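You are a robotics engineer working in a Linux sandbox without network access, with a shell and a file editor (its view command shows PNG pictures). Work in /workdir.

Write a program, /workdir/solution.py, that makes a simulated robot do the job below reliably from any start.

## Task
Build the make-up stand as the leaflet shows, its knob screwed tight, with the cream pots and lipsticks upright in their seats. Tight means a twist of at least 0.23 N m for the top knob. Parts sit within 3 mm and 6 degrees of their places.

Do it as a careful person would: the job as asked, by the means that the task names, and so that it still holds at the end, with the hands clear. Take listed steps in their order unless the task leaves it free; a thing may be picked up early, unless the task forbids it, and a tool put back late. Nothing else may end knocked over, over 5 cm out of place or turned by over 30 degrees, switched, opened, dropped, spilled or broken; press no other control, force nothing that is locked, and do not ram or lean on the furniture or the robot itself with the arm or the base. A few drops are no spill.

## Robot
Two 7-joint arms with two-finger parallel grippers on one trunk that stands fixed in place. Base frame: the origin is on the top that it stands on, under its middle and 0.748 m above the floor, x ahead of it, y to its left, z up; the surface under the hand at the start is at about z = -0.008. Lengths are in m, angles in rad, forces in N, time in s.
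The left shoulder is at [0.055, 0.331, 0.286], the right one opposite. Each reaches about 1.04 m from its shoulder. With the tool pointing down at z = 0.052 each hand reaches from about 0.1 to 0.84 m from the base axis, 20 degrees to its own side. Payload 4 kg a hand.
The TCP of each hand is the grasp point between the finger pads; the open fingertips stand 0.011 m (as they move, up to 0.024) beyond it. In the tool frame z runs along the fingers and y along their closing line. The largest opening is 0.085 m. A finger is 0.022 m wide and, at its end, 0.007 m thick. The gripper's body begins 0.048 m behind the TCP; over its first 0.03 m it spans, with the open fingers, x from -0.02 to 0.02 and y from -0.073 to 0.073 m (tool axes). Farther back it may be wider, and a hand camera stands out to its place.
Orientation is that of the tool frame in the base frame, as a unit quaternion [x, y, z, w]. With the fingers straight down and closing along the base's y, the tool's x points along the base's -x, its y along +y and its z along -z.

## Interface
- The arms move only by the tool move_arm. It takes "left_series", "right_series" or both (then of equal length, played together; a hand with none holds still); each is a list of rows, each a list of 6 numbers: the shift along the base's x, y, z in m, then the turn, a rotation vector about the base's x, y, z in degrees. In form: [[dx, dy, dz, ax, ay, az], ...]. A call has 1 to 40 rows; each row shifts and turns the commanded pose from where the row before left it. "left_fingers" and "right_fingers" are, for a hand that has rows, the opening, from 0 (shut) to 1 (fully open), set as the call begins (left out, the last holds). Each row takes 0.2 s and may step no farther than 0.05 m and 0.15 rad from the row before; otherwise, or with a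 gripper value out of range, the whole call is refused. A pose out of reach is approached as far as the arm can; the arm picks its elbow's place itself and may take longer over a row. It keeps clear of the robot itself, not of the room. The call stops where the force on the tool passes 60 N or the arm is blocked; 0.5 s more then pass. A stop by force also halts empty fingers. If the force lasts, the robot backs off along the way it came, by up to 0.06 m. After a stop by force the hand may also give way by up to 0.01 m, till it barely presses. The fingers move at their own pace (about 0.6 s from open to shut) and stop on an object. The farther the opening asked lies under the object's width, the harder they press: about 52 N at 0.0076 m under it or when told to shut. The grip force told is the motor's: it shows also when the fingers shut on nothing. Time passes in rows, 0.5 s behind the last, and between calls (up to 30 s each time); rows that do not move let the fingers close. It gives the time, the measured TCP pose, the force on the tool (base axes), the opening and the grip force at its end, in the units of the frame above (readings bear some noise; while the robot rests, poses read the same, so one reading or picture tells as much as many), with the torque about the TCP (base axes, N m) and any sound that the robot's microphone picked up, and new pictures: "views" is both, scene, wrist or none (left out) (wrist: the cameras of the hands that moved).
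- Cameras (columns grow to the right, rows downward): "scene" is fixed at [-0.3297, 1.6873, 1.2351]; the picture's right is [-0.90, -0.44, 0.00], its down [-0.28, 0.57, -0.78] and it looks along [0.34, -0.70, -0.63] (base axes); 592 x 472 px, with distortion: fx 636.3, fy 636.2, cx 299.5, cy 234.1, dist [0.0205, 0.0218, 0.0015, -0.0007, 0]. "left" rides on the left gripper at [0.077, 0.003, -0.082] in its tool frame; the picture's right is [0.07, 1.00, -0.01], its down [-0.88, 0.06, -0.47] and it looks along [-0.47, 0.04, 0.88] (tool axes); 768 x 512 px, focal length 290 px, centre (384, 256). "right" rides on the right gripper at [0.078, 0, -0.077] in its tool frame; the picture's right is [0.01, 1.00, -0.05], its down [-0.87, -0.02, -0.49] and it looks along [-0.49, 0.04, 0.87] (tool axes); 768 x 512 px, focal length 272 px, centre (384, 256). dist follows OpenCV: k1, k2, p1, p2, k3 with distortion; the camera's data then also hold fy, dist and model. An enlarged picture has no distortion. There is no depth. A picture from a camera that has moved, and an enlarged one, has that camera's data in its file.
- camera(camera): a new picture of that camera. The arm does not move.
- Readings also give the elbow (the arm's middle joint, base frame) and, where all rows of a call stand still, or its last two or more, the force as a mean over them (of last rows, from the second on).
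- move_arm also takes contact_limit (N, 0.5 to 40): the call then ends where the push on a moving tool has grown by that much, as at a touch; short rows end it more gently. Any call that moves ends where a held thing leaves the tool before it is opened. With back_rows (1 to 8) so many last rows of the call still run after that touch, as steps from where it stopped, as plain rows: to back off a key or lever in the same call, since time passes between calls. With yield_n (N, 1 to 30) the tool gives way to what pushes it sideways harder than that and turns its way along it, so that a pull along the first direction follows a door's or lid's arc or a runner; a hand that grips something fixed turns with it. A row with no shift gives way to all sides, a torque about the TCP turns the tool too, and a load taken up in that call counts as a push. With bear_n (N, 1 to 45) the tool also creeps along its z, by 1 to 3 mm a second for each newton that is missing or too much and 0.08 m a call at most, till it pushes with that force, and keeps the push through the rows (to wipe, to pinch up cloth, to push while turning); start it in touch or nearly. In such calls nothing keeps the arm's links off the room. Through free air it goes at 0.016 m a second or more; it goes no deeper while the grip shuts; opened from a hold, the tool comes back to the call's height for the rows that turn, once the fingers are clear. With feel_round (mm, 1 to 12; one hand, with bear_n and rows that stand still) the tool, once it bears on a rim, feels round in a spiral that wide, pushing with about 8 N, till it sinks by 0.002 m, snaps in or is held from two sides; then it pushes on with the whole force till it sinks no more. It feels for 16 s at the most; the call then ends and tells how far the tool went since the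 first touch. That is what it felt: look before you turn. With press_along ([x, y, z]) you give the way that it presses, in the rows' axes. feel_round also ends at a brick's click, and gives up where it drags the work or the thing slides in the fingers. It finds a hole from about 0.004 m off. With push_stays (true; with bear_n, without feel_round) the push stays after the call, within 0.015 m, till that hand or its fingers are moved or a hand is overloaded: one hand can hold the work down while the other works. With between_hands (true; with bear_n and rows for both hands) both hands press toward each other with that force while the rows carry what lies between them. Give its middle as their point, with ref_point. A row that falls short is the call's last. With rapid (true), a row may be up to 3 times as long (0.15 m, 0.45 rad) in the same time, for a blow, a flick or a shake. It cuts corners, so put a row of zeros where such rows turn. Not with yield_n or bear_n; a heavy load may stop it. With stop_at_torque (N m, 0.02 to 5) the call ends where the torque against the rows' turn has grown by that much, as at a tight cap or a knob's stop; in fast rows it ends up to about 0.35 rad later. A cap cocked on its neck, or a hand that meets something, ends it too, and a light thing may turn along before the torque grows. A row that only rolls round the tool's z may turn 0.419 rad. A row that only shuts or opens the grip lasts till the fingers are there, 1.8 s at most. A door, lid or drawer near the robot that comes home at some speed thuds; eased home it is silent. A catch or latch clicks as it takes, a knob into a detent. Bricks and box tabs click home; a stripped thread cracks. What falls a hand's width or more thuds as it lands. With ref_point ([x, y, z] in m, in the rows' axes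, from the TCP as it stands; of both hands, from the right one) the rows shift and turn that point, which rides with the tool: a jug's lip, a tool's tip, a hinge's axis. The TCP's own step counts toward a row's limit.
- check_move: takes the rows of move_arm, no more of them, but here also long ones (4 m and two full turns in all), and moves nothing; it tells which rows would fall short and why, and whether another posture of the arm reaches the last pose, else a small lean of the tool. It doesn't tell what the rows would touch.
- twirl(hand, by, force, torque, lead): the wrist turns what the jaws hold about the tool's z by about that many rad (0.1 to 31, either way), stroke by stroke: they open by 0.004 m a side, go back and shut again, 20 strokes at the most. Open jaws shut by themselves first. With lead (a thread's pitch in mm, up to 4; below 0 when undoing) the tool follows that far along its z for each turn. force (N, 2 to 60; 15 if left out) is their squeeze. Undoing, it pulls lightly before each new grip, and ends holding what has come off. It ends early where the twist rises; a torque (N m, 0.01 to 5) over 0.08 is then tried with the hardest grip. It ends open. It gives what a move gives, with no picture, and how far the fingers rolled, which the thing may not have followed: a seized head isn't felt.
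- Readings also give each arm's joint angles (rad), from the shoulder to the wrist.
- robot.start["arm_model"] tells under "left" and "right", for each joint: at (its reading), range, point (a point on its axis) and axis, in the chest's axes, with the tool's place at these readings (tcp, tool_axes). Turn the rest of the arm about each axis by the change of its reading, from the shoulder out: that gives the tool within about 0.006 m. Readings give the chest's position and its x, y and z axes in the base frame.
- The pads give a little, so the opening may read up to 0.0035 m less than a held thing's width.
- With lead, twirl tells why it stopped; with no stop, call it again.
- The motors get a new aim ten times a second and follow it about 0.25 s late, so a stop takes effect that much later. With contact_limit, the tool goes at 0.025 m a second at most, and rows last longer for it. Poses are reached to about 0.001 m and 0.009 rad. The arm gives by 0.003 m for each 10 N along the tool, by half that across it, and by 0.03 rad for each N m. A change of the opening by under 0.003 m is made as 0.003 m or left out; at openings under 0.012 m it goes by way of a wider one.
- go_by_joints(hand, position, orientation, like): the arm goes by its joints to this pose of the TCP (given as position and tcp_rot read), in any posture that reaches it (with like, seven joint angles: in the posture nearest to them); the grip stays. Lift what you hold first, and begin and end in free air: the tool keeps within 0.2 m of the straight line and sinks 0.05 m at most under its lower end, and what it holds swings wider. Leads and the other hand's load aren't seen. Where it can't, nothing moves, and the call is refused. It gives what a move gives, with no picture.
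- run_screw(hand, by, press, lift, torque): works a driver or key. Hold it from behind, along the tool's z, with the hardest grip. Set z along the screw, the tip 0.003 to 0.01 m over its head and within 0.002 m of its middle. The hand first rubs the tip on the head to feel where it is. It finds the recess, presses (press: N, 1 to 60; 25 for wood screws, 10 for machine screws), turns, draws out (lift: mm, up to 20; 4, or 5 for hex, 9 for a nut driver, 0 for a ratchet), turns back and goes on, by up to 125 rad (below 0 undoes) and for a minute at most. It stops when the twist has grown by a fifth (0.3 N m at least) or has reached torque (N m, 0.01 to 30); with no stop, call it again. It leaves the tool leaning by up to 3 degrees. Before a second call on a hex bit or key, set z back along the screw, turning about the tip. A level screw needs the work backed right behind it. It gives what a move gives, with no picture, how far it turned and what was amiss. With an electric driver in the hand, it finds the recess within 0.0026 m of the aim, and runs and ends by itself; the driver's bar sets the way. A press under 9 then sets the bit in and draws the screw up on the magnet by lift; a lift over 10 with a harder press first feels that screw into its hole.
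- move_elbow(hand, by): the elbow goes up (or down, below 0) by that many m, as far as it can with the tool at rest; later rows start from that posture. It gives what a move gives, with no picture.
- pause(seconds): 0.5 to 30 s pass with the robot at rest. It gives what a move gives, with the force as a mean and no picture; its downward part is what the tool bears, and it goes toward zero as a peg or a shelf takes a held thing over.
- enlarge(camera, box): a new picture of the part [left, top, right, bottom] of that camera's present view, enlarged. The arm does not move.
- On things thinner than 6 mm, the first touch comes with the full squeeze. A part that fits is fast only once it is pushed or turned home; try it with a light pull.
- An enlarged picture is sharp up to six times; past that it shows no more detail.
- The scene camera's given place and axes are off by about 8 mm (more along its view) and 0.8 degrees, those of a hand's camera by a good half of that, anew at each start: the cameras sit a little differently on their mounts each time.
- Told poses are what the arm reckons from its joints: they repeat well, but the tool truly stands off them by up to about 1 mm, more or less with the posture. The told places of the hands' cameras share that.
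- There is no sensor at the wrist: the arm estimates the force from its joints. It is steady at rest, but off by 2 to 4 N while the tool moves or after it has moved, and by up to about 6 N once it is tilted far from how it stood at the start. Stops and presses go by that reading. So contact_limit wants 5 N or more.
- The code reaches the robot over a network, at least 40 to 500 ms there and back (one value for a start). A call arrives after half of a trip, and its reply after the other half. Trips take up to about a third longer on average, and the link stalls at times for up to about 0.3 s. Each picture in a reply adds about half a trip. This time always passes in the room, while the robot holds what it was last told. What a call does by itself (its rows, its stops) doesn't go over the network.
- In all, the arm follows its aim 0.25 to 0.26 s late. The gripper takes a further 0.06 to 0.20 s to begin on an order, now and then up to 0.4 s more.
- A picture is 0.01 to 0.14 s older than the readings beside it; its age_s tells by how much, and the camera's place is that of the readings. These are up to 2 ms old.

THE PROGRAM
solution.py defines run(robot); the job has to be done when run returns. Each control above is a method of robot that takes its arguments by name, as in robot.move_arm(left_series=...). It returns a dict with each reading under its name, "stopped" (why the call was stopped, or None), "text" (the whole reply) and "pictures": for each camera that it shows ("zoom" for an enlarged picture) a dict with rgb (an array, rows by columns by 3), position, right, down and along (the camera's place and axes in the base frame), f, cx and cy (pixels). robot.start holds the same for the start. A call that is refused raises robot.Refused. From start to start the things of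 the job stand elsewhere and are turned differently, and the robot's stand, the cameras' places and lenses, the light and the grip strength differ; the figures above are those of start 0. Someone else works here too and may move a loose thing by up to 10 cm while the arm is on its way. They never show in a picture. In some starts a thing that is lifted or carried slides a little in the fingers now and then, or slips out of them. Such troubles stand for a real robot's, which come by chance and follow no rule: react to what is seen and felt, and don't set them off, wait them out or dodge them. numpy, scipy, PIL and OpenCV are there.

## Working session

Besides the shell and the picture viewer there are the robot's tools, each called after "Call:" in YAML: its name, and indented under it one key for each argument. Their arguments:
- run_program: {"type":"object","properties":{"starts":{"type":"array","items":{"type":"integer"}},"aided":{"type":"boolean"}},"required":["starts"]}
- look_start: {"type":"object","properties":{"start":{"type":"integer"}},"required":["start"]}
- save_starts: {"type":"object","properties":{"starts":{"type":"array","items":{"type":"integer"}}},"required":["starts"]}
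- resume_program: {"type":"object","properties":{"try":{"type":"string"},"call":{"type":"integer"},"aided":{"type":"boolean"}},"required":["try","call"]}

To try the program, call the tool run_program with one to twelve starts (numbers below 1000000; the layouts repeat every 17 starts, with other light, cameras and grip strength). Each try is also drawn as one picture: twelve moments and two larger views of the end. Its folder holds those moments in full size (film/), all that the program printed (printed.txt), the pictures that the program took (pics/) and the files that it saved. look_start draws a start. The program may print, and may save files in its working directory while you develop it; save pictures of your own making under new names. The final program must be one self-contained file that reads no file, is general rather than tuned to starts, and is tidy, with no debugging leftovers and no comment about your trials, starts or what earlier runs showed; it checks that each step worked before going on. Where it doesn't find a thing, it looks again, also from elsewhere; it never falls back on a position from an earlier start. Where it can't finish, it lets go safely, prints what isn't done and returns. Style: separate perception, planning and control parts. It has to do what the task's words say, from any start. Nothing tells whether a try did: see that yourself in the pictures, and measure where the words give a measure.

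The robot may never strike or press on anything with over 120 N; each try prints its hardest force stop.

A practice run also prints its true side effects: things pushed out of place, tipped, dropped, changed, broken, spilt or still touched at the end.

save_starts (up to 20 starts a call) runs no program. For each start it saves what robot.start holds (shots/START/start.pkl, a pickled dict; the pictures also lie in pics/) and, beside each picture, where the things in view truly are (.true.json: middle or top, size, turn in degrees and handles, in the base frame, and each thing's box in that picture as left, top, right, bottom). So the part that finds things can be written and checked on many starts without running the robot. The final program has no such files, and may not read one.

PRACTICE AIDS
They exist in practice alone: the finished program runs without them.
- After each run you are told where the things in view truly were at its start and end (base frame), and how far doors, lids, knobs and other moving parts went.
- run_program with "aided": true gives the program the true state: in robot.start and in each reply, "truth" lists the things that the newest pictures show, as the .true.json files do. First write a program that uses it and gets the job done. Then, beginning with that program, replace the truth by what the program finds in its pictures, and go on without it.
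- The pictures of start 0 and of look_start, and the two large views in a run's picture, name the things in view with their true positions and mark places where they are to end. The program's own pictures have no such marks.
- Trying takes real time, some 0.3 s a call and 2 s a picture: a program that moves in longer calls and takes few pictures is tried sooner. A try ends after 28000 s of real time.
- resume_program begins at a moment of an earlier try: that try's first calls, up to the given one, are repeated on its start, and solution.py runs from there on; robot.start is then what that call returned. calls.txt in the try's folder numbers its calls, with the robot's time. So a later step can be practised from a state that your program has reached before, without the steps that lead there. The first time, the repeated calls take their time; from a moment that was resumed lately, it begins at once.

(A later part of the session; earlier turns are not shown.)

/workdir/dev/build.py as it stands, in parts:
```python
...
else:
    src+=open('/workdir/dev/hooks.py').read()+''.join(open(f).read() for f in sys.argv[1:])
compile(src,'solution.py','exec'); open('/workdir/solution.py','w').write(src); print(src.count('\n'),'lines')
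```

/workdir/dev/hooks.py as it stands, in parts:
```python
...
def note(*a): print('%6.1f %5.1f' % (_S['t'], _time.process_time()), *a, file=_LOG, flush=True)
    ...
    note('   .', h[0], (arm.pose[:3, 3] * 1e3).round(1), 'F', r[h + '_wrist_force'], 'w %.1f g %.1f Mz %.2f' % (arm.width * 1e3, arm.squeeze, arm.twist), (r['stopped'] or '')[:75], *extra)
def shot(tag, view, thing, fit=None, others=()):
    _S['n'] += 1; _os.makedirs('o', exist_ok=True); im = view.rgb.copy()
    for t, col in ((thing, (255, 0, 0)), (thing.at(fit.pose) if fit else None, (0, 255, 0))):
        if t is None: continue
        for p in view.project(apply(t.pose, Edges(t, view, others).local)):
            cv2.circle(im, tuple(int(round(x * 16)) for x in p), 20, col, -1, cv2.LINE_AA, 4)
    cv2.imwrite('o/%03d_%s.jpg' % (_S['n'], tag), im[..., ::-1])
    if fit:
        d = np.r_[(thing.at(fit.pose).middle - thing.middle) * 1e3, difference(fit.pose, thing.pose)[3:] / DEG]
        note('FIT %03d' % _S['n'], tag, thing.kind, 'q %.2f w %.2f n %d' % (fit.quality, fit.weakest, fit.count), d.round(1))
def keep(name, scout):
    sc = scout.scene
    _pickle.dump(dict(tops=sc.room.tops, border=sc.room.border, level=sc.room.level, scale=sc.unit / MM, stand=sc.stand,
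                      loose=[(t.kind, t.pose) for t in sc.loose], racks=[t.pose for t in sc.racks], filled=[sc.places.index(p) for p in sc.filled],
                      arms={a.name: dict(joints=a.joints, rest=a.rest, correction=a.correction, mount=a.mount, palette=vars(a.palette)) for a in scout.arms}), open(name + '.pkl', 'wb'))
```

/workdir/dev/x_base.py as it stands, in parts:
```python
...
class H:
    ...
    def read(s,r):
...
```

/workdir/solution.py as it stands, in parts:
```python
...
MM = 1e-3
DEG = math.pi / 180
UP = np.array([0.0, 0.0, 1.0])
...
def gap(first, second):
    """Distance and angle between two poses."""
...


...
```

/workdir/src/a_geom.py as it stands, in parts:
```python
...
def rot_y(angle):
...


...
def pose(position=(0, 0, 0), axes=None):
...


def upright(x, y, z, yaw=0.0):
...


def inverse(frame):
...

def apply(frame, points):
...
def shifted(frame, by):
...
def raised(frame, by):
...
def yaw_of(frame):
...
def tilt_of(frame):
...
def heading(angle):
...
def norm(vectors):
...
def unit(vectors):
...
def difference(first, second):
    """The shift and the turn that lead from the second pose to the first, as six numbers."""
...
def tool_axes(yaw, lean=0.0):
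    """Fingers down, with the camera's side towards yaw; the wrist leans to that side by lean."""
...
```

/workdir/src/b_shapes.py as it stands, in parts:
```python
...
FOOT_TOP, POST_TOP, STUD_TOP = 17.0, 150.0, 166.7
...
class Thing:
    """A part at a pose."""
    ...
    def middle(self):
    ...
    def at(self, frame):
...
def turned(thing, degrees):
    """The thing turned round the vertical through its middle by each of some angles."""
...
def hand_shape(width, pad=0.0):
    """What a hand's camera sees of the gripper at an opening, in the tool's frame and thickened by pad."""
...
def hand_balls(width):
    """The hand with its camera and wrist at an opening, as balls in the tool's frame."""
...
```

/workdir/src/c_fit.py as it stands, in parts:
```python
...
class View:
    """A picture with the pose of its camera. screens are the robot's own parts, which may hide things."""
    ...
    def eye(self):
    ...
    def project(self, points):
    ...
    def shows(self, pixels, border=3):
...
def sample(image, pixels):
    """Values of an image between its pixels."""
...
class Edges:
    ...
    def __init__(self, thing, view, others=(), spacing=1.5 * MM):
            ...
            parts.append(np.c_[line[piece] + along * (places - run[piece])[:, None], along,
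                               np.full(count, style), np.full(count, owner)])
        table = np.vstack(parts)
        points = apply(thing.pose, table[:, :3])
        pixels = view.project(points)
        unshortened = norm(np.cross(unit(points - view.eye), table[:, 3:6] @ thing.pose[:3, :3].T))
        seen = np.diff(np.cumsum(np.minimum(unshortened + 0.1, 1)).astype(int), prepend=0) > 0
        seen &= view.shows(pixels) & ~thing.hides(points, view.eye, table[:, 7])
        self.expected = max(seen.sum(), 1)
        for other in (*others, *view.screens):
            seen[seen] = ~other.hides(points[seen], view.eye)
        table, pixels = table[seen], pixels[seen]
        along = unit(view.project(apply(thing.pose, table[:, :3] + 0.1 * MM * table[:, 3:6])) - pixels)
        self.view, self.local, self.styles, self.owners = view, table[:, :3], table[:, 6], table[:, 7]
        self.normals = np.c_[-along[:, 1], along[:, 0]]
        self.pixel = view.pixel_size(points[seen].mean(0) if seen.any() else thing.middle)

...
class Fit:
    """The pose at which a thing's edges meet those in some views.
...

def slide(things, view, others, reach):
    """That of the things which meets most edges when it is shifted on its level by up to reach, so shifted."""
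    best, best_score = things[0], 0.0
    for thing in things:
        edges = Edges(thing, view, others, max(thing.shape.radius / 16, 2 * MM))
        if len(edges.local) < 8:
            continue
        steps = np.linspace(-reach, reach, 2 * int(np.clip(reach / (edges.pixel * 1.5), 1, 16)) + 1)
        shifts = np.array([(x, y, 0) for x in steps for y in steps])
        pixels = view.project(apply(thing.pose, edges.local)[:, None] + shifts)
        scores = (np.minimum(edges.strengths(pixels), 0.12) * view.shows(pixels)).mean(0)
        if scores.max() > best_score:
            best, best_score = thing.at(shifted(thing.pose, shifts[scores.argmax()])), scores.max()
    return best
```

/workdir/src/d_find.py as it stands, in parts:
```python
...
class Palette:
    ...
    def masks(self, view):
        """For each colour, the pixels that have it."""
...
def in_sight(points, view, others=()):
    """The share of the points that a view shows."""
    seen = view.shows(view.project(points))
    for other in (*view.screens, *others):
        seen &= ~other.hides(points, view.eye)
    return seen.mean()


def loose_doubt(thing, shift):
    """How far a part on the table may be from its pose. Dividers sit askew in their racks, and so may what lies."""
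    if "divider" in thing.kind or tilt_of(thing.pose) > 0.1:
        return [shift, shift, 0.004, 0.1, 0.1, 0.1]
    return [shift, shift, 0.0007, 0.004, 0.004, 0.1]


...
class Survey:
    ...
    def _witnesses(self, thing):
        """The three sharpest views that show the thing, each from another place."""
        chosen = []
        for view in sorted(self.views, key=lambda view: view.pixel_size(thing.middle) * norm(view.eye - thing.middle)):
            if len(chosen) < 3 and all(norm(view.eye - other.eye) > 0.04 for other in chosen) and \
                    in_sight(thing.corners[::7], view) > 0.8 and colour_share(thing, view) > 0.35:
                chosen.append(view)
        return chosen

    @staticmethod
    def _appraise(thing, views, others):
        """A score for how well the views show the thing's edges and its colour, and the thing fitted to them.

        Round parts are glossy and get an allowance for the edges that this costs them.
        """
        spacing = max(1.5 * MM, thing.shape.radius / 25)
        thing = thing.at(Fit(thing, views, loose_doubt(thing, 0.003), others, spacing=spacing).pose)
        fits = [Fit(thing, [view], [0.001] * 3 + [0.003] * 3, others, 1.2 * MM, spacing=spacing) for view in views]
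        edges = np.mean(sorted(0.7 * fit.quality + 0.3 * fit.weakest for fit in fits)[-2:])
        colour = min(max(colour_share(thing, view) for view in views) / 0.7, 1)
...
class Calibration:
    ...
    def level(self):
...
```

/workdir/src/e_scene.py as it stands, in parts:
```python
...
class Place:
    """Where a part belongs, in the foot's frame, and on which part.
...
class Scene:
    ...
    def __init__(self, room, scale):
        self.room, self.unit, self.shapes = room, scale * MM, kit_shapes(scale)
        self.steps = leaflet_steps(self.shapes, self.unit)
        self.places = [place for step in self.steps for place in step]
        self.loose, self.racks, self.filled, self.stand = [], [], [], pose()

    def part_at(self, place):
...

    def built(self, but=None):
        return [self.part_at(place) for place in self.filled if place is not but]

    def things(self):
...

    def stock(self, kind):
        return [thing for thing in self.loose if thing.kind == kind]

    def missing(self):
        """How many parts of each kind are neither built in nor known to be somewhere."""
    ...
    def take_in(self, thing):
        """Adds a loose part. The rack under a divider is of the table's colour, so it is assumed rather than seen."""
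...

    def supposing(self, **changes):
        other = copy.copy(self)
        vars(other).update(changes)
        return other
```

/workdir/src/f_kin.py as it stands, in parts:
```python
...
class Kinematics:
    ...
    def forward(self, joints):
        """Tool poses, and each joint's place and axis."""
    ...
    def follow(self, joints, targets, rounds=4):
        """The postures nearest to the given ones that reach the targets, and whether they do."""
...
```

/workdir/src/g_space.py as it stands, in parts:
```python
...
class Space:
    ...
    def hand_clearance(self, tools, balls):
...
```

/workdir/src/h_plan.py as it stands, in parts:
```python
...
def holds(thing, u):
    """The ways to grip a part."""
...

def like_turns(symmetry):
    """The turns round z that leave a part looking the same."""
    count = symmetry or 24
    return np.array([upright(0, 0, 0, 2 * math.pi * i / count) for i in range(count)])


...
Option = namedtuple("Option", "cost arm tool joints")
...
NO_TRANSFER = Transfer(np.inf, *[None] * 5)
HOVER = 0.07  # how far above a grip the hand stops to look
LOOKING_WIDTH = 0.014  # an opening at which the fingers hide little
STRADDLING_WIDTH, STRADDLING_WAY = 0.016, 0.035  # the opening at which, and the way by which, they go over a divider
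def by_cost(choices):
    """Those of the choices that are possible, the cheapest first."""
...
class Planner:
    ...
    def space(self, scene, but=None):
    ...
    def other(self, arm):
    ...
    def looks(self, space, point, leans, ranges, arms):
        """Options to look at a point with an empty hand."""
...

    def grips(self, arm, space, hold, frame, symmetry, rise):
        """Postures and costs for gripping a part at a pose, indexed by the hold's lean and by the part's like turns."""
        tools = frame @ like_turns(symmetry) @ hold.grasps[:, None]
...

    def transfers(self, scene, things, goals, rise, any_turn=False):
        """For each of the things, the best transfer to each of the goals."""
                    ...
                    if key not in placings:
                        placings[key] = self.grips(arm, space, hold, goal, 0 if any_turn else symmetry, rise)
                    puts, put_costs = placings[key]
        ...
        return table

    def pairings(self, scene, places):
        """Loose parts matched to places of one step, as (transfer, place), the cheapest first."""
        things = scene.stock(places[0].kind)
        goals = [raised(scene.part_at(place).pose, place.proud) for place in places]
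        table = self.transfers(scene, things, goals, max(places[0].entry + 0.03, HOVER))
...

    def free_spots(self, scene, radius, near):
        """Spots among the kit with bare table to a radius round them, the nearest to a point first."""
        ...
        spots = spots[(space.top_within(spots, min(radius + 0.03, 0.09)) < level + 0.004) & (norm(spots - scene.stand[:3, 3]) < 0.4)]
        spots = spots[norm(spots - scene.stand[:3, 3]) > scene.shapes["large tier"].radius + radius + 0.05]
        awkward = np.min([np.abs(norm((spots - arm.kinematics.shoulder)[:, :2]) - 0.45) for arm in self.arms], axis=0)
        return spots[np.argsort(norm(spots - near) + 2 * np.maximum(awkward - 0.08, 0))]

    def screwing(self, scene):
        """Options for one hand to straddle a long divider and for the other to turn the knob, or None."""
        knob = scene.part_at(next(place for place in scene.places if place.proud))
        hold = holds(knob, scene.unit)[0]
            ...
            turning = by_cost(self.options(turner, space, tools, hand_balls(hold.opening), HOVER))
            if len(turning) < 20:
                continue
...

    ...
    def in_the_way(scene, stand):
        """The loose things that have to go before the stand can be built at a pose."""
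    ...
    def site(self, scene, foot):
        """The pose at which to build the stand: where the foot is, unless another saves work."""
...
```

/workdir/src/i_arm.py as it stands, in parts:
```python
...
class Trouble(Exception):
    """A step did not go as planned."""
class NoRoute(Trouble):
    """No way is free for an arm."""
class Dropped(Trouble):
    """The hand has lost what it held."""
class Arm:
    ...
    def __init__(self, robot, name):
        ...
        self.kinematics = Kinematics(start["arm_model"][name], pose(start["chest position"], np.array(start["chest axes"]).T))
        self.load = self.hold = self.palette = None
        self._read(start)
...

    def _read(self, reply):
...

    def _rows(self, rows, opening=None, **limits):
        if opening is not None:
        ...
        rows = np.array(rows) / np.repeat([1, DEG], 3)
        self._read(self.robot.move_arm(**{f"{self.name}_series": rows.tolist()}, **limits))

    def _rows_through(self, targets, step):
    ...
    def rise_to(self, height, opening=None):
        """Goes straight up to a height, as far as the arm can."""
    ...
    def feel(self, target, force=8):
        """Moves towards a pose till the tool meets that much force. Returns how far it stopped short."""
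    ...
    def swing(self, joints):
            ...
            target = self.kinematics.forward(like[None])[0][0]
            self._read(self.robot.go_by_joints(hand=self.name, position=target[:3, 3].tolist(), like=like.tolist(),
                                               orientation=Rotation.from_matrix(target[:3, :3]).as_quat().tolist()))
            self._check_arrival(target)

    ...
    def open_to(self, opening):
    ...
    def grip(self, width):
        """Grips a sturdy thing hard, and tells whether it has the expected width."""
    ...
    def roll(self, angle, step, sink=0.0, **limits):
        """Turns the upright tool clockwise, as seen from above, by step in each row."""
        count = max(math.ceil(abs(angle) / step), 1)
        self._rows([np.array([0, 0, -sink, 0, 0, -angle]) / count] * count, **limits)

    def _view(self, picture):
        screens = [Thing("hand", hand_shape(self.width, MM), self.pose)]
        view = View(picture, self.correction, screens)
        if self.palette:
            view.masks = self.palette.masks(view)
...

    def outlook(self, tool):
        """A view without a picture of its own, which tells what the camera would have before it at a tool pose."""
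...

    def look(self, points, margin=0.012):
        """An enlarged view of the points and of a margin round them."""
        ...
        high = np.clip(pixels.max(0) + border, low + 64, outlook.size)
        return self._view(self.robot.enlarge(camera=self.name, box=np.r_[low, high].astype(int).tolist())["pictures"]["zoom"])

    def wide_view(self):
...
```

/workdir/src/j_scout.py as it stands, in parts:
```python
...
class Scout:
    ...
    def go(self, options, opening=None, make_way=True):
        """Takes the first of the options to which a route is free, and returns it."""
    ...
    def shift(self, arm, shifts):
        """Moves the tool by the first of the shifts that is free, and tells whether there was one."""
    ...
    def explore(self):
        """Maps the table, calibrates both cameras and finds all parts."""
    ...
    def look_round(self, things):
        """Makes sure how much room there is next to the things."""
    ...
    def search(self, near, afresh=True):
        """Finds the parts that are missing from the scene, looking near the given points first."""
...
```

```bash
cd /workdir && cat > src/dd_close.py <<'E'
# =====================================================================================
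# Perception: parts from close by
# =====================================================================================

def presence(thing, view, others):
    """The share of a thing's unhidden spots that show its colour, or 1 if too few are in sight to tell."""
    patch = thing.shape.patch
    points = apply(thing.pose, np.vstack([patch.mean(0) + share * (patch[::len(patch) // 30 + 1] - patch.mean(0)) for share in (0.4, 0.8)]))
    seen = in_sight(points, view, others)
    mask = cv2.dilate(view.masks[thing.shape.colour], np.ones((5, 5), np.uint8))
    return sample(mask, view.project(points[seen])).mean() if seen.mean() > 0.3 else 1.0


def is_gone(thing, view, others):
    """Whether a view shows that a thing is not where it was."""
    if thing.shape.radius < 0.06:
        return presence(thing, view, others) < 0.15
    fit = Fit(thing, [view], loose_doubt(thing, 0.003), others, 4 * MM, spacing=3 * MM)
    return fit.count > 120 and fit.quality < 0.4


def refound(thing, views, others, first):
    """A loose thing as close views show it, or None if it is not there. Later views only shift it on its level."""
    turns = [0] if not thing.shape.symmetry else range(-42, 43, 3) if first and thing.kind in ("foot", "sleeve") else (-3, 0, 3)
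    start = slide(turned(thing, turns), views[-1], others, 5 * MM)
    doubt = loose_doubt(thing, 0.003) if first else [0.002, 0.002, 0.0002, 0.002, 0.002, 0.05]
    fit = Fit(start, views, doubt, others, spacing=fine_spacing(thing))
    shot("find", views[-1], thing, fit, others)  #dev
    found = thing.at(fit.pose)
    note("presence", presence(found, views[-1], others))  #dev
    return found if fit.quality > (0.5 if thing.shape.symmetry else 0.35) and presence(found, views[-1], others) > 0.3 else None


def fine_spacing(thing):
    return 1.5 * MM if thing.shape.radius > 0.06 else 0.8 * MM


def gripped(thing, view, others, tool):
    """The fit of a thing between the fingers. It counts as having slid only if that fits clearly better."""
    closing = tool[:3, 1]
    axes = np.c_[unit(np.cross(closing, UP)), closing, np.cross(unit(np.cross(closing, UP)), closing)]
    steady = Fit(thing, [view], [0.0007, 0.0007, 0.0002, 0.01, 0.015, 0.01], others, 2 * MM, axes, spacing=fine_spacing(thing))
    shot("held", view, thing, steady, others)  #dev
    if steady.weakest > 0.8:
        return steady
    swung = [thing.at(tool @ pose(axes=rot_y(angle * DEG)) @ inverse(tool) @ thing.pose) for angle in range(-20, 21, 4)]
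    slid = Fit(slide(swung, view, others, 0.01, axes[:, ::2]), [view], [0.003, 0.0007, 0.003, 0.01, 0.1, 0.01], others, 2 * MM,
               axes, spacing=fine_spacing(thing))
    shot("slid", view, thing, slid, others, slid.quality + slid.weakest > steady.quality + steady.weakest + 0.2)  #dev
    return slid if slid.quality + slid.weakest > steady.quality + steady.weakest + 0.2 else steady


E
cat > src/k_handler.py <<'E'
# =====================================================================================
# Control: picking up, putting down and screwing
# =====================================================================================

class Handler(Scout):
    """Handles parts, guided by the camera of the hand that does it."""

    # Where to try next if a part does not go in: mm across and along the fingers' closing line.
    NUDGES = [(0, 0), (0, 0), (1, 0), (-1, 0), (0, 0.8), (0, -0.8), (2, 0), (-2, 0),
              (1.2, 0.8), (-1.2, -0.8), (1.2, -0.8), (-1.2, 0.8)]
    TIGHT = 0.42  # N m; well above what is asked, as the reading is rough
    STROKE, PITCH = 4.8, 1.25  # of the wrist in rad, of the knob's thread in mm

    def _hover(self, options, height, opening=None, make_way=True):
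        """Goes to a height above the first of the options that can be reached, and returns its tool pose."""
        tools = [raised(option.tool, height) for option in options[:12]]
        above = [option._replace(tool=tool, joints=option.arm.kinematics.follow([option.joints], tool[None], 6)[0][0])
                 for option, tool in zip(options, tools)]
        return raised(self.go(above, opening, make_way).tool, -height)

    def _check_neighbours(self, arm, point):
        """Makes sure that the loose parts round a point are where they were."""
        view, scene = arm.wide_view(), self.scene
        gone = [thing for thing in scene.loose if norm(thing.middle - point) < 0.25 and is_gone(thing, view, scene.near(thing))]
        if gone:
            shot("gone", view, gone[0])  #dev
            scene.lose(gone)
            raise Trouble(f"a {gone[0].kind} is no longer where it was")

    def _refind(self, thing, views, first):
        found = refound(self.scene.settled(thing) if first else thing, views, self.scene.near(thing), first)
        if not found:
            self.scene.lose([thing])
            raise Trouble(f"the {thing.kind} is no longer where it was")
        thing.pose = found.pose

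    def pick(self, transfer):
        _, arm, thing, hold, grasp, joints = transfer
        note("PICK", arm.name, thing.kind, thing.middle, "cost %.1f lean %.0f" % (transfer.cost, 180 - tilt_of(grasp) / DEG))  #dev
        self._hover([Option(0, arm, thing.pose @ grasp, joints)], HOVER, hold.opening)
        self._check_neighbours(arm, thing.middle)
        views, above = [], arm.pose
        if may_sit_askew(thing) and self.shift(arm, [above[:3, 1] * side + UP * up for up in (0, 0.05) for side in (0.06, -0.06)]):
            views.append(arm.look(thing.corners))
            arm.move(above)
        self._refind(thing, views + [arm.look(thing.corners)], first=True)
        arm.move(raised(thing.pose @ grasp, hold.depth + 0.01))
        self._refind(thing, [arm.look(thing.corners)], first=False)
        arm.move(raised(thing.pose @ grasp, hold.depth + 0.003))
        if arm.feel(thing.pose @ grasp) > 3 * MM:
            raise Trouble(f"the fingers met something on their way to the {thing.kind}")
        load = thing.at(inverse(arm.pose) @ thing.pose)
        if not (arm.grip_gently if thing.kind == "pot" else arm.grip)(hold.width):
            arm.open_to(hold.opening)
            raise Trouble(f"the fingers did not get hold of the {thing.kind}")
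        self.scene.lose([thing])
        arm.load, arm.hold = load, hold
        arm.move(raised(arm.pose, 0.012), raised(arm.pose, 0.04))
        self._check_load(arm)

    def _check_load(self, arm):
        """Looks how the load sits in the fingers."""
        held = arm.held
        view = arm.look(held.corners, of_load=True)
        fit = gripped(held, view, self.scene.near(held), arm.pose)
        if fit.quality > 0.3:
            arm.load = held.at(inverse(arm.pose) @ fit.pose)

    def _carry(self, arm, goal, symmetry, height):
        """Takes the load to a height above a goal, and returns the like turn in which it arrives."""
        tools = goal @ like_turns(symmetry) @ inverse(arm.load.pose)
        options = self.planner.options(arm, self.planner.space(self.scene), tools, hand_balls(arm.hold.opening), height, -3 * MM)
        return inverse(goal) @ self._hover(by_cost(options), height) @ arm.load.pose

    @staticmethod
    def _lower(arm, goal, entry):
        """Takes the load down to a goal, by feel from where it may meet something."""
        tool = goal @ inverse(arm.load.pose)
        if arm.pose[2, 3] > tool[2, 3] + entry + 0.015:
            arm.move(raised(tool, entry + 0.012))
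        arm.move(raised(tool, entry + 0.004))
        arm.feel(raised(tool, -MM))

    @staticmethod
    def release(arm):
        """Lets go of the load, lifts the fingers clear of it, and returns it."""
        thing, arm.load = arm.held, None
        arm.open_to(arm.hold.opening)
        arm.rise_to(arm.pose[2, 3] + arm.hold.depth + 0.02)
        return thing

    def set_down(self, arm, goal):
        """Stands the load on the table."""
        note("SET DOWN", arm.name, arm.load.kind, goal[:3, 3])  #dev
        goal = goal @ self._carry(arm, goal, arm.load.shape.symmetry, HOVER)
        self._check_load(arm)
        self._lower(arm, goal, 0.01)
        self._check_load(arm)
        if arm.held.corners[:, 2].min() > goal[2, 3] + 4 * MM:
            raise Trouble(f"something is in the way where the {arm.load.kind} was to stand")
        self.scene.take_in(self.release(arm))

    def _sight_stand(self, arm, place):
        """Finds the stand anew with the loaded hand above a place. A tier in the hand has to be held aside for that."""
        scene, above = self.scene, arm.pose
        anchors = [scene.part_at(anchor) for anchor in scene.anchors(place)]
        if "tier" in place.kind:
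            marks = [anchors[0].corners[::9], apply(scene.stand, np.outer(np.linspace(110, STUD_TOP, 9), UP) * scene.unit)]
            shifts = [heading(turn * DEG) * way for turn in range(0, 360, 30) for way in (0.1, 0.14, 0.18)]
            self.shift(arm, sorted(shifts, key=lambda shift: 3 * norm(shift) - sum(
                in_sight(points, arm.outlook(shifted(above, shift))).mean() for points in marks)))
            if place.kind == "large tier":
                self._check_neighbours(arm, scene.stand[:3, 3])
        for anchor in scene.anchors(place):
            if not scene.sight_stand(anchor, place, arm.look(scene.bare_corners(anchor))):
                raise Trouble(f"the {anchor.kind} is not where it was")
        if arm.pose is not above:
            arm.move(above)

    def insert(self, arm, place):
        """Puts the load into its place on the stand."""
        scene = self.scene
        note("INSERT", arm.name, place.kind, scene.places.index(place))  #dev
        turn = self._carry(arm, scene.goal(place), arm.load.shape.symmetry, place.entry + 0.03)
        self._sight_stand(arm, place)
        self._check_load(arm)
        goal, closing, entry = scene.goal(place) @ turn, arm.pose[:3, 1], place.entry
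        for across, along in self.NUDGES:
            self._lower(arm, shifted(goal, (across * np.cross(closing, UP) + along * closing) * MM), entry)
            self._check_load(arm)
            entry = arm.held.pose[2, 3] - goal[2, 3]
            note("DOWN", place.kind, across, along, "off", (difference(arm.held.pose, goal) / np.repeat([MM, DEG], 3)).round(1))  #dev
            if entry < 2.5 * MM:
                break
            arm.rise_to(arm.pose[2, 3] + 0.008)
            self._check_load(arm)
        else:
            raise Trouble(f"the {place.kind} does not go into its place")
        part = self.release(arm).at(goal)
        view, others = arm.look(part.corners), scene.near(part)
        found = part.at(gripped(part, view, others, arm.pose).pose)
        note("LEFT", place.kind, "off", (difference(found.pose, goal) / np.repeat([MM, DEG], 3)).round(1), presence(found, view, others))  #dev
        if presence(found, view, others) < 0.3:
            raise Dropped(f"the {place.kind} did not stay in its place")
        if (gap(found.pose, goal) > [3 * MM, 6 * DEG]).any():
            scene.take_in(found)
            raise Trouble(f"the {place.kind} does not sit well")
        scene.filled.append(place)

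    def _straddle(self, option):
        """Puts the fingers loosely round a long divider, which keeps the stand from turning."""
        scene, arm = self.scene, option.arm
        tier = scene.steps[1][0]
        tool = inverse(scene.stand) @ option.tool
        self.go([option._replace(tool=option.tool @ pose(-STRADDLING_WAY * UP))], STRADDLING_WIDTH)
        if not scene.sight_stand(tier, Place("hand", tool), arm.look(scene.bare_corners(tier))):
            raise Trouble("the large tier is not where it was")
        arm.move(scene.stand @ tool @ pose(-STRADDLING_WAY * UP))
        arm.way_out = arm.pose
        if arm.feel(scene.stand @ tool) > 5 * MM:
            raise Trouble("the fingers met something on their way to hold the stand")
        arm.open_to(7.5 * MM)

    def tighten(self, place):
        """Screws the knob down with one hand while the other holds the stand."""
        scene, plan = self.scene, self.planner.screwing(self.scene)
        if not plan:
            raise NoRoute("the hands have no room to screw the knob down")
        holding, turning = plan
        arm, hold = turning.arm, holds(scene.part_at(place), scene.unit)[0]
        note("TIGHTEN", arm.name, holding.cost, turning.cost)  #dev
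        self._straddle(holding)
        self._hover([turning], HOVER, hold.opening, make_way=False)
        if not scene.sight_stand(scene.anchors(place)[0], place, arm.look(scene.bare_corners(scene.anchors(place)[0]))):
            raise Trouble("the small tier is not where it was")
        axes, free_twists = turning.tool[:3, :3], []
        grip_height = hold.grasps[hold.costs.argmin()][2, 3]
        knob = self._sight_knob(arm, place)
        arm.move(pose(knob + UP * (grip_height + hold.depth + 0.005), axes))
        for _ in range(14):
            arm.roll(arm.room_to_roll() - self.STROKE - 0.5, 0.4)
            if arm.feel(pose(knob + UP * grip_height, tool_axes(yaw_of(arm.pose)))) > 3 * MM or not arm.grip(hold.width):
                raise Trouble("the fingers did not get hold of the knob")
            sink = min(self.STROKE / (2 * math.pi) * self.PITCH * scene.unit, max(knob[2] - scene.part_at(place).pose[2, 3], 0))
            arm.roll(self.STROKE, 0.12, sink, stop_at_torque=0.3)
            free_twists += [] if arm.stopped else [arm.twist]
            tight = arm.stopped and arm.inch_round(np.median(free_twists or [0]) + self.TIGHT)
            arm.open_to(hold.opening)
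            if tight:
                arm.rise_to(arm.pose[2, 3] + hold.depth + 0.02)
                if self._sight_knob(arm, place)[2] > scene.part_at(place).pose[2, 3] + 3 * MM:
                    raise Trouble("the knob binds before it is down")
                return
            knob = knob - UP * sink
        raise Trouble("the knob does not get tight")

    def _sight_knob(self, arm, place):
        """Where the knob is on its thread."""
        seated, others = self.scene.part_at(place), self.scene.built(but=place)
        view = arm.look(seated.corners, 0.02)
        start = slide([seated.at(raised(seated.pose, up)) for up in np.arange(0, place.proud + 2 * MM, MM)], view, others, 0.5 * MM)
        fit = Fit(start, [view], [0.0005, 0.0005, 0.002, 0.003, 0.003, 0.003], others, 2 * MM, spacing=fine_spacing(start))
        shot("knob", view, seated, fit, others)  #dev
        if presence(start, view, others) < 0.3:
            self.scene.filled.remove(place)
            raise Dropped("the knob has come off")
        return fit.pose[:3, 3]

    def back_off(self, arm):
        """Takes an arm out of whatever it was doing."""
        if arm.way_out is not None:
            way_out, arm.way_out = arm.way_out, None
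            arm.open_to(STRADDLING_WIDTH)
            arm.move(way_out)
        elif not arm.load and arm.squeeze > 0.5:
            arm.open_to(arm.width + 0.0125)


E
cat > src/l_job.py <<'E'
# =====================================================================================
# The job
# =====================================================================================

class Job:
    """Works through the leaflet. What comes next follows from the scene, so any step can be tried again."""

    MOST_TROUBLES = 30

    def __init__(self, robot):
        self.handler = Handler(robot)
        self.planner = self.handler.planner
        self.explored = self.sited = self.tight = self.finished = False

    @property
    def scene(self):
        return self.handler.scene

    def run(self):
        troubles = 0
        while not self.finished and troubles < self.MOST_TROUBLES:
            try:
                self._advance()
            except Trouble as trouble:
                troubles += 1
                print(f"Trying again: {trouble}.")
                note("TROUBLE", trouble); keep("trouble%d" % troubles, self.handler)  #dev
                if isinstance(trouble, Dropped):
                    self.scene.lose(list(self.scene.loose))
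                    self.scene.stand_sure = False
        if not self.finished:
            self._give_up()

    def _advance(self):
        handler, scene = self.handler, self.scene
        for arm in handler.arms:
            handler.back_off(arm)
        loaded = next((arm for arm in handler.arms if arm.load), None)
        if not self.explored:
            handler.explore()
            self.explored = True
            keep("scene", handler)  #dev
        elif loaded:
            self._put_away(loaded)
        elif scene.filled and not scene.stand_sure:
            handler.find_stand()
        elif scene.missing():
            handler.search(scene.last_seen)
            if scene.missing():
                raise Trouble(f"a {next(iter(scene.missing()))} is nowhere to be seen")
        elif len(scene.filled) < 2 and self._prepare_site():
            return
        elif scene.knob_place in scene.filled and not self.tight:
            handler.tighten(scene.knob_place)
            self.tight, scene.stand_sure = True, False
        elif scene.open_places():
            self._fill(scene.open_places())
        else:
            for arm in handler.arms:
                handler.rest(arm)
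            self.finished = True

    def _prepare_site(self):
        """Does the next thing that is needed for the foot to stand ready and clear, and tells whether there was one."""
        scene = self.scene
        if not self.sited:
            scene.stand, self.sited = self.planner.site(scene, scene.stock("foot")[0]), True
            note("SITE", scene.stand[:3, 3], yaw_of(scene.stand))  #dev
        clutter = [thing for thing in self.planner.in_the_way(scene, scene.stand) if thing in scene.loose]
        if clutter:
            self._set_aside(clutter)
        elif not scene.filled:
            foot = scene.stock("foot")[0]
            if foot.pose is not scene.stand:
                self.sited = False
                self._move(self.planner.transfers(scene, [foot], [scene.stand], HOVER)[0][0], scene.stand)
            scene.lose(scene.stock("foot"))
            scene.filled.append(scene.places[0])
            self.sited = True
        else:
            return False
        return True

    def _move(self, transfer, goal):
        if transfer is NO_TRANSFER:
            raise NoRoute("no hand can move the part")
        self.handler.pick(transfer)
        self.handler.set_down(transfer.arm, goal)

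    def _set_aside(self, things, places=()):
        """Moves one of the things to a free spot, from which it can be taken to one of the places."""
        move = self.planner.staging(self.scene, things, places)
        if not move:
            self.handler.look_round(things)
            raise NoRoute(f"no hand has room to move the {things[0].kind}")
        self._move(*move)

    def _fill(self, places):
        pairs = self.planner.pairings(self.scene, places)
        if pairs:
            transfer, place = pairs[0]
            self.handler.pick(transfer)
            self.handler.insert(transfer.arm, place)
        else:
            self._set_aside(self.scene.stock(places[0].kind), places)

    def _put_away(self, arm):
        """Frees a hand of a part that could not be built in."""
        spots = self.planner.free_spots(self.scene, arm.load.shape.radius, arm.pose[:3, 3])
        for spot, yaw in itertools.product(spots, range(0, 180, 45)):
            with contextlib.suppress(NoRoute):
                return self.handler.set_down(arm, upright(*spot, yaw * DEG))
        raise NoRoute(f"there is no room to put the {arm.load.kind} down")

    def _give_up(self):
        for arm in self.handler.arms:
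            with contextlib.suppress(Trouble):
                self.handler.back_off(arm)
                if arm.load:
                    arm.feel(raised(arm.pose, self.scene.room.level - arm.held.corners[:, 2].min()))
                    self.handler.release(arm)
        for arm in self.handler.arms:
            with contextlib.suppress(Trouble):
                self.handler.rest(arm)
        undone = Counter(place.kind for place in self.scene.places if place not in self.scene.filled)
        print("Not done:", ", ".join([f"{count} x {kind}" for kind, count in undone.items()] + ["tightening the knob"] * (not self.tight)))


def run(robot):
    Job(robot).run()
E
python - <<'E'
def sub(p,*pairs):
    s=open(p).read()
    for a,b in pairs:
        assert a in s,(p,a); s=s.replace(a,b)
    open(p,'w').write(s)
open('dev/ed.py','w').write('''def sub(p,*pairs):
    p='/workdir/src/'+p if '/' not in p else p
    s=open(p).read()
    for a,b in pairs:
        if isinstance(a,tuple): i=s.index(a[0]); a=s[i:s.index(a[1],i)] if a[1] else s[i:]
        assert a in s,(p,a); s=s.replace(a,b)
    open(p,'w').write(s)
''')
sub('src/c_fit.py',('''def slide(things, view, others, reach):
    """That of the things which meets most edges when it is shifted on its level by up to reach, so shifted."""''','''def slide(things, view, others, reach, plane=np.eye(3, 2)):
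    """That of the things which meets most edges when it is shifted in a plane by up to reach, so shifted."""'''),
 ("np.array([(x, y, 0) for x in steps for y in steps])","np.array(list(itertools.product(steps, steps))) @ plane.T"),
 ("        self.expected = max(seen.sum(), 1)\n",""))
sub('src/d_find.py',('"""The share of the points that a view shows."""','"""Which of the points a view shows."""'),("    return seen.mean()\n","    return seen\n"),
 ("in_sight(thing.corners[::7], view) > 0.8","in_sight(thing.corners[::7], view).mean() > 0.8"),
 ('''def loose_doubt(thing, shift):
    """How far a part on the table may be from its pose. Dividers sit askew in their racks, and so may what lies."""
    if "divider" in thing.kind or tilt_of(thing.pose) > 0.1:''','''def may_sit_askew(thing):
    """Dividers do so in their racks, and so may whatever does not stand upright."""
    return "divider" in thing.kind or tilt_of(thing.pose) > 0.1


def loose_doubt(thing, shift):
    """How far a part on the table may be from its pose."""
    if may_sit_askew(thing):'''))
sub('src/e_scene.py',('''        self.loose, self.racks, self.filled, self.stand = [], [], [], pose()
''','''        self.knob_place = next(place for place in self.places if place.proud)
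        self.loose, self.racks, self.filled, self.last_seen = [], [], [], []
        self.stand, self.stand_sure = pose(), False
'''),('''    def built(self''','''    def goal(self, place):
        return raised(self.part_at(place).pose, place.proud)

    def open_places(self):
        """What is still to be filled of the first step that is not done."""
        return next(filter(None, ([place for place in step if place not in self.filled] for step in self.steps)), [])

    def built(self'''),('''    def stock(self''','''    def near(self, thing):
        """The other things that may hide some of a thing."""
        return [other for other in self.things() if other is not thing and
                norm(other.middle - thing.middle) < other.shape.bound + thing.shape.bound + 0.1]

    def stock(self'''),('''    def supposing(''','''    def lose(self, things):
        self.loose = [thing for thing in self.loose if thing not in things]
        self.last_seen = [thing.middle for thing in things] + self.last_seen[-1:]

    def settled(self, thing):
        """The thing standing squarely on the table, if it seems to."""
        if may_sit_askew(thing) or thing.pose[2, 3] > self.room.level + 0.01:
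            return thing
        return thing.at(upright(*thing.middle[:2], self.room.level, yaw_of(thing.pose)))

    def anchors(self, place):
        """The built parts that tell where a place is: its tier, or else the top tier and the post."""
        if place.carrier.kind != "foot":
            return [place.carrier]
        return [other for other in self.filled if "tier" in other.kind][-1:] + [place.carrier]

    def _covered(self, anchor):
        return anchor.kind == "foot" and len(self.filled) > 1

    def bare_corners(self, anchor):
        """The corners of as much of a built part as can be seen from above."""
        corners = self.part_at(anchor).corners
        return corners[corners[:, 2] > self.stand[2, 3] + 0.1] if self._covered(anchor) else corners

    def sight_stand(self, anchor, place, view, turns=(-3, 0, 3)):
        """Moves the stand to where a view shows a built part, most exactly at a place. Tells whether it shows it."""
        part = self.part_at(anchor)
        others = self.built(but=anchor) + self.loose
        if self._covered(anchor):
            fit = Fit(part, [view], [0.001, 0.001, 0.0001, 0.0005, 0.0005, 0.01], others, 2.5 * MM, spacing=0.7 * MM)
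        else:
            fit = Fit(slide(turned(part, turns), view, others, 6 * MM), [view], [0.003, 0.003, 0.001, 0.004, 0.004, 0.05], others)
        shot("stand", view, part, fit, others)  #dev
        if fit.quality > 0.55:
            frame, point = fit.pose @ inverse(anchor.frame), place.frame[:3, 3] + UP * place.entry
            self.stand = upright(*apply(frame, point), yaw_of(frame)) @ pose(-point)
        self.stand_sure = fit.quality > 0.55 or self._covered(anchor)
        return self.stand_sure

    def supposing('''))
sub('src/h_plan.py',("goals = [raised(scene.part_at(place).pose, place.proud) for place in places]","goals = [scene.goal(place) for place in places]"),
 ("scene.part_at(next(place for place in scene.places if place.proud))","scene.part_at(scene.knob_place)"),
 ("            if len(turning) < 20:","            if not turning or space.hand_clearance(tools, hand_balls(hold.opening)).min() < MM:"),
 (", rise, any_turn=False):",", rise):"),("0 if any_turn else symmetry","symmetry"),
 ('''        return spots[np.argsort(norm(spots - near) + 2 * np.maximum(awkward - 0.08, 0))]
''','''        chosen = []
        for spot in spots[np.argsort(norm((spots - near)[:, :2]) + 2 * np.maximum(awkward - 0.08, 0))]:
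            chosen += [spot] if all(norm(spot - other) > 0.08 for other in chosen) else []
        return chosen[:12]

    def staging(self, scene, things, places):
        """A transfer of one of the things to a free spot that serves one of the places, and that goal; or None."""
        for thing in things:
            yaws = range(0, 360 // thing.shape.symmetry, 45) if thing.shape.symmetry else [0]
            goals = [upright(*spot, yaw * DEG) for spot in self.free_spots(scene, thing.shape.radius, thing.middle) for yaw in yaws]
            rest = [other for other in scene.loose if other is not thing]
            for transfer, goal in zip(self.transfers(scene, [thing], goals, HOVER)[0], goals):
                if transfer.cost < np.inf and (not places or by_cost(self.transfers(
                        scene.supposing(loose=rest), [thing.at(goal)], [scene.goal(place) for place in places], HOVER)[0])):
                    return transfer, goal
        return None
'''))
sub('src/i_arm.py',("self.load = self.hold = self.palette = None","self.load = self.hold = self.palette = self.way_out = None"),
 ('''        self._read(self.robot.move_arm(**{f"{self.name}_series": rows.tolist()}, **limits))
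''','''        self._order(self.robot.move_arm, **{f"{self.name}_series": rows.tolist()}, **limits)
'''),('''    def _rows(self, rows''','''    def _order(self, control, **arguments):
        try:
            reply = control(**arguments)
        except self.robot.Refused as refusal:
            raise Trouble(f"the {self.name} arm refused to move: {refusal}") from None
        self._read(reply)

    def _rows(self, rows'''),
 ('''            self._read(self.robot.go_by_joints(hand=self.name, position=target[:3, 3].tolist(), like=like.tolist(),
                                               orientation=Rotation.from_matrix(target[:3, :3]).as_quat().tolist()))''',
 '''            self._order(self.robot.go_by_joints, hand=self.name, position=target[:3, 3].tolist(), like=like.tolist(),
                        orientation=Rotation.from_matrix(target[:3, :3]).as_quat().tolist())'''),
 ("count = max(math.ceil(abs(angle) / step), 1)","count = max(math.ceil(abs(angle) / step - 1e-6), 1)"),
 ('''    def _view(self, picture):
        screens = [Thing("hand", hand_shape(self.width, MM), self.pose)]
        view = View(picture, self.correction, screens)
''','''    def room_to_roll(self):
        """How far the wrist can still turn the upright tool clockwise."""
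        low, high = self.kinematics.limits[6]
        return self.joints[6] - low if self.kinematics.forward(self.joints[None])[2][0, 6, 2] > 0 else high - self.joints[6]

    def inch_round(self, twist):
        """Turns on in small steps till two readings show the twist, and tells whether they did."""
        readings = 0
        for _ in range(min(14, int(self.room_to_roll() / 0.06) - 2)):
            self.roll(0.06, 0.03)
            readings += self.twist >= twist
            if readings == 2:
                return True
        return False

    def _view(self, picture, of_load=False):
        view = View(picture, self.correction, self.outlook(self.pose).screens[:1 if of_load else None])
'''),("def look(self, points, margin=0.012):","def look(self, points, margin=0.012, of_load=False):"),
 ('''        return self._view(self.robot.enlarge(camera=self.name, box=np.r_[low, high].astype(int).tolist())["pictures"]["zoom"])''',
 '''        reply = self.robot.enlarge(camera=self.name, box=np.r_[low, high].astype(int).tolist())
        return self._view(reply["pictures"]["zoom"], of_load)'''))
s=open('src/j_scout.py').read().rstrip('\n')+'''

    def find_stand(self):
        """Finds from above where the stand is and how it is turned."""
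        scene = self.scene
        anchor = scene.anchors(scene.knob_place)[0]
        for distance in (0.3, 0.16):
            top = apply(scene.stand, UP * STUD_TOP * scene.unit)
            options = self.planner.looks(self.planner.space(scene), top, [0], [distance], self.arms)
            arm = self.go(options, LOOKING_WIDTH).arm
            part, others = scene.part_at(anchor), scene.built(but=anchor)
            view = arm.wide_view()
            if is_gone(part, view, others):
                shifts = np.mgrid[-0.1:0.1:6j, -0.1:0.1:6j, :1].reshape(3, -1).T
                moved = slide([part.at(shifted(part.pose, shift)) for shift in shifts], view, others, 0.02)
                scene.stand = moved.pose @ inverse(anchor.frame)
        if not scene.sight_stand(anchor, anchor, arm.look(scene.bare_corners(anchor)), range(-45, 45, 3)):
            raise Trouble("the stand is not to be seen")


'''
open('src/j_scout.py','w').write(s)
sub('dev/hooks.py',("def shot(tag, view, thing, fit=None, others=()):\n    _S['n'] += 1;","def shot(tag, view, thing, fit=None, others=(), taken=True):\n    tag += '' if taken else '_no'; _S['n'] += 1;"),
 ("    cv2.imwrite(","    if taken: cv2.imwrite("),("    sc = scout.scene\n","    sc = scout.scene\n    if not sc: return\n"))
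E
cat > dev/x_job.py <<'E'
def run(robot):
    Job.MOST_TROUBLES=6
    j=Job(robot)
    try: j.run()
    finally: keep('end',j.handler); print('t %.0f cpu %.0f'%(_S['t'],_time.process_time()))
E
python dev/build.py dev/x_job.py
```

```text
2366 lines
```

Call:
run_program:
  starts: [4,11,2]
  aided: true

```text
start 4: the program ran to its end; ended at 1732 s after 1222 calls; force stops 0; side effects: none; picture: runs/023_start4/film.png
truly, at the start (base frame, m): stand foot middle [0.311, -0.014, 0.08], turned -73.0 degrees; large tier middle [0.47, 0.3, 0.013], turned -97.0 degrees; small tier middle [0.536, -0.294, 0.013], turned -65.0 degrees; square sleeve middle [0.515, -0.132, 0.035], turned -7.0 degrees; long divider middle [0.38, -0.343, 0.023], turned 159.0 degrees; long divider middle [0.299, 0.284, 0.023], turned -9.0 degrees; long divider middle [0.287, 0.25, 0.023], turned -10.0 degrees; long divider middle [0.305, 0.32, 0.023], turned 171.0 degrees; short divider middle [0.404, -0.276, 0.02], turned -20.0 degrees; short divider middle [0.392, -0.309, 0.02], turned -20.0 degrees; short divider middle [0.289, 0.214, 0.02], turned -8.0 degrees; short divider middle [0.359, -0.373, 0.02], turned -21.0 degrees; cream pot middle [0.18, 0.079, 0.017], turned -48.0 degrees; lipstick middle [0.126, 0.127, 0.033], turned 157.0 degrees; cream pot middle [0.499, -0.067, 0.017], turned -179.0 degrees; lipstick middle [0.229, -0.199, 0.033], turned 141.0 degrees
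truly, at the end (base frame, m): large tier middle [0.311, -0.014, 0.03], turned -163.0 degrees; small tier middle [0.311, -0.013, 0.134], turned 17.0 degrees; square sleeve middle [0.311, -0.013, 0.082], turned 18.0 degrees; long divider middle [0.327, -0.066, 0.04], turned 107.0 degrees; long divider middle [0.363, 0.002, 0.04], turned 17.0 degrees; long divider middle [0.295, 0.039, 0.04], turned 107.0 degrees; long divider middle [0.258, -0.029, 0.04], turned -163.0 degrees; short divider middle [0.351, 0.0, 0.14], turned 17.0 degrees; short divider middle [0.298, 0.028, 0.14], turned 107.0 degrees; short divider middle [0.271, -0.025, 0.14], turned 17.0 degrees; short divider middle [0.323, -0.052, 0.14], turned -73.0 degrees; lipstick middle [0.126, 0.127, 0.033], turned 157.0 degrees; cream pot middle [0.259, 0.014, 0.038], turned -132.0 degrees; lipstick middle [0.229, -0.199, 0.033], turned 141.0 degrees; cream pot middle [0.284, -0.064, 0.038], turned 29.0 degrees; lipstick middle [0.456, -0.18, 0.033], turned 68.0 degrees
Trying again: the short divider does not sit well.
Trying again: the knob did not stay in its place.
Trying again: a knob is nowhere to be seen.
Trying again: a knob is nowhere to be seen.
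Trying again: a knob is nowhere to be seen.
Trying again: a knob is nowhere to be seen.
Not done: 1 x knob, 4 x lipstick, tightening the knob
t 1732 cpu 209

start 11: the program ran to its end; ended at 1079 s after 798 calls; force stops 0; side effects: none; picture: runs/023_start11/film.png
truly, at the start (base frame, m): stand foot middle [0.289, -0.036, 0.073], turned -117.0 degrees; large tier middle [0.476, 0.206, 0.007], turned -91.0 degrees; small tier middle [0.547, -0.404, 0.007], turned 80.0 degrees; square sleeve middle [0.324, -0.163, 0.029], turned 176.0 degrees; long divider middle [0.272, -0.342, 0.017], turned -5.0 degrees; long divider middle [0.281, -0.308, 0.017], turned 177.0 degrees; long divider middle [0.311, 0.194, 0.017], turned -5.0 degrees; long divider middle [0.325, 0.263, 0.017], turned -3.0 degrees; short divider middle [0.281, -0.238, 0.014], turned -5.0 degrees; short divider middle [0.278, -0.273, 0.014], turned -5.0 degrees; short divider middle [0.314, 0.229, 0.014], turned 175.0 degrees; short divider middle [0.308, 0.159, 0.014], turned -5.0 degrees; lipstick middle [0.387, -0.158, 0.027], turned -124.0 degrees; cream pot middle [0.424, 0.058, 0.011], turned -46.0 degrees; lipstick middle [0.356, -0.289, 0.027], turned -143.0 degrees; cream pot middle [0.44, -0.161, 0.011], turned 123.0 degrees
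truly, at the end (base frame, m): large tier middle [0.285, -0.012, 0.024], turned -146.0 degrees; small tier middle [0.285, -0.012, 0.126], turned 124.0 degrees; square sleeve middle [0.285, -0.012, 0.075], turned 124.0 degrees; long divider middle [0.315, -0.056, 0.034], turned -56.0 degrees; long divider middle [0.329, 0.019, 0.034], turned -146.0 degrees; long divider middle [0.254, 0.032, 0.034], turned -56.0 degrees; long divider middle [0.24, -0.042, 0.034], turned -146.0 degrees; short divider middle [0.251, -0.035, 0.131], turned 34.0 degrees; short divider middle [0.308, -0.047, 0.131], turned -56.0 degrees; short divider middle [0.262, 0.022, 0.131], turned 124.0 degrees; short divider middle [0.32, 0.011, 0.131], turned -146.0 degrees; cream pot middle [0.341, -0.022, 0.032], turned -164.0 degrees; lipstick middle [0.33, -0.021, 0.15], turned -115.0 degrees; cream pot middle [0.229, -0.001, 0.032], turned -174.0 degrees; lipstick middle [0.275, -0.057, 0.15], turned -171.0 degrees; cream pot middle [0.295, 0.043, 0.032], turned 167.0 degrees
Trying again: the knob binds before it is down.
Trying again: the knob binds before it is down.
Trying again: the knob binds before it is down.
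t 1079 cpu 93

start 2: the program ran to its end; ended at 348 s after 185 calls; force stops 0; side effects: none; picture: runs/023_start2/film.png
truly, at the start (base frame, m): stand foot middle [0.227, 0.114, 0.086], turned 70.0 degrees; large tier middle [0.445, 0.51, 0.015], turned -99.0 degrees; small tier middle [0.464, -0.076, 0.015], turned -77.0 degrees; square sleeve middle [0.314, 0.281, 0.039], turned -38.0 degrees; long divider middle [0.213, 0.577, 0.027], turned -3.0 degrees; long divider middle [0.211, 0.54, 0.027], turned -3.0 degrees; long divider middle [0.209, 0.502, 0.027], turned -3.0 degrees; long divider middle [0.207, 0.465, 0.027], turned -3.0 degrees; short divider middle [0.294, -0.039, 0.023], turned -29.0 degrees; short divider middle [0.276, -0.072, 0.023], turned -29.0 degrees; short divider middle [0.258, -0.105, 0.023], turned -29.0 degrees; short divider middle [0.24, -0.138, 0.023], turned -29.0 degrees; cream pot middle [0.303, 0.351, 0.019], turned -108.0 degrees; lipstick middle [0.502, 0.129, 0.037], turned -131.0 degrees; cream pot middle [0.16, 0.398, 0.019], turned 91.0 degrees; lipstick middle [0.398, 0.178, 0.037], turned 149.0 degrees
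truly, at the end (base frame, m): stand foot middle [0.281, 0.119, 0.086], turned 89.0 degrees; large tier middle [0.445, 0.51, 0.015], turned -99.0 degrees; small tier middle [0.464, -0.076, 0.015], turned -77.0 degrees; square sleeve middle [0.314, 0.281, 0.039], turned -38.0 degrees; long divider middle [0.213, 0.577, 0.027], turned -3.0 degrees; long divider middle [0.211, 0.54, 0.027], turned -3.0 degrees; long divider middle [0.209, 0.502, 0.027], turned -3.0 degrees; long divider middle [0.207, 0.465, 0.027], turned -3.0 degrees; short divider middle [0.294, -0.039, 0.023], turned -29.0 degrees; short divider middle [0.276, -0.072, 0.023], turned -29.0 degrees; short divider middle [0.258, -0.105, 0.023], turned -29.0 degrees; short divider middle [0.24, -0.138, 0.023], turned -29.0 degrees; cream pot middle [0.303, 0.351, 0.019], turned -108.0 degrees; lipstick middle [0.502, 0.129, 0.037], turned -131.0 degrees; cream pot middle [0.16, 0.398, 0.019], turned 91.0 degrees; lipstick middle [0.398, 0.178, 0.037], turned 149.0 degrees
Trying again: the large tier is no longer where it was.
Trying again: the large tier is no longer where it was.
Trying again: the large tier is no longer where it was.
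Trying again: the large tier is no longer where it was.
Trying again: the large tier is no longer where it was.
Trying again: the large tier is no longer where it was.
Not done: 1 x large tier, 4 x long divider, 4 x pot, 1 x sleeve, 1 x small tier, 4 x short divider, 1 x knob, 4 x lipstick, tightening the knob
t 347 cpu 56
```

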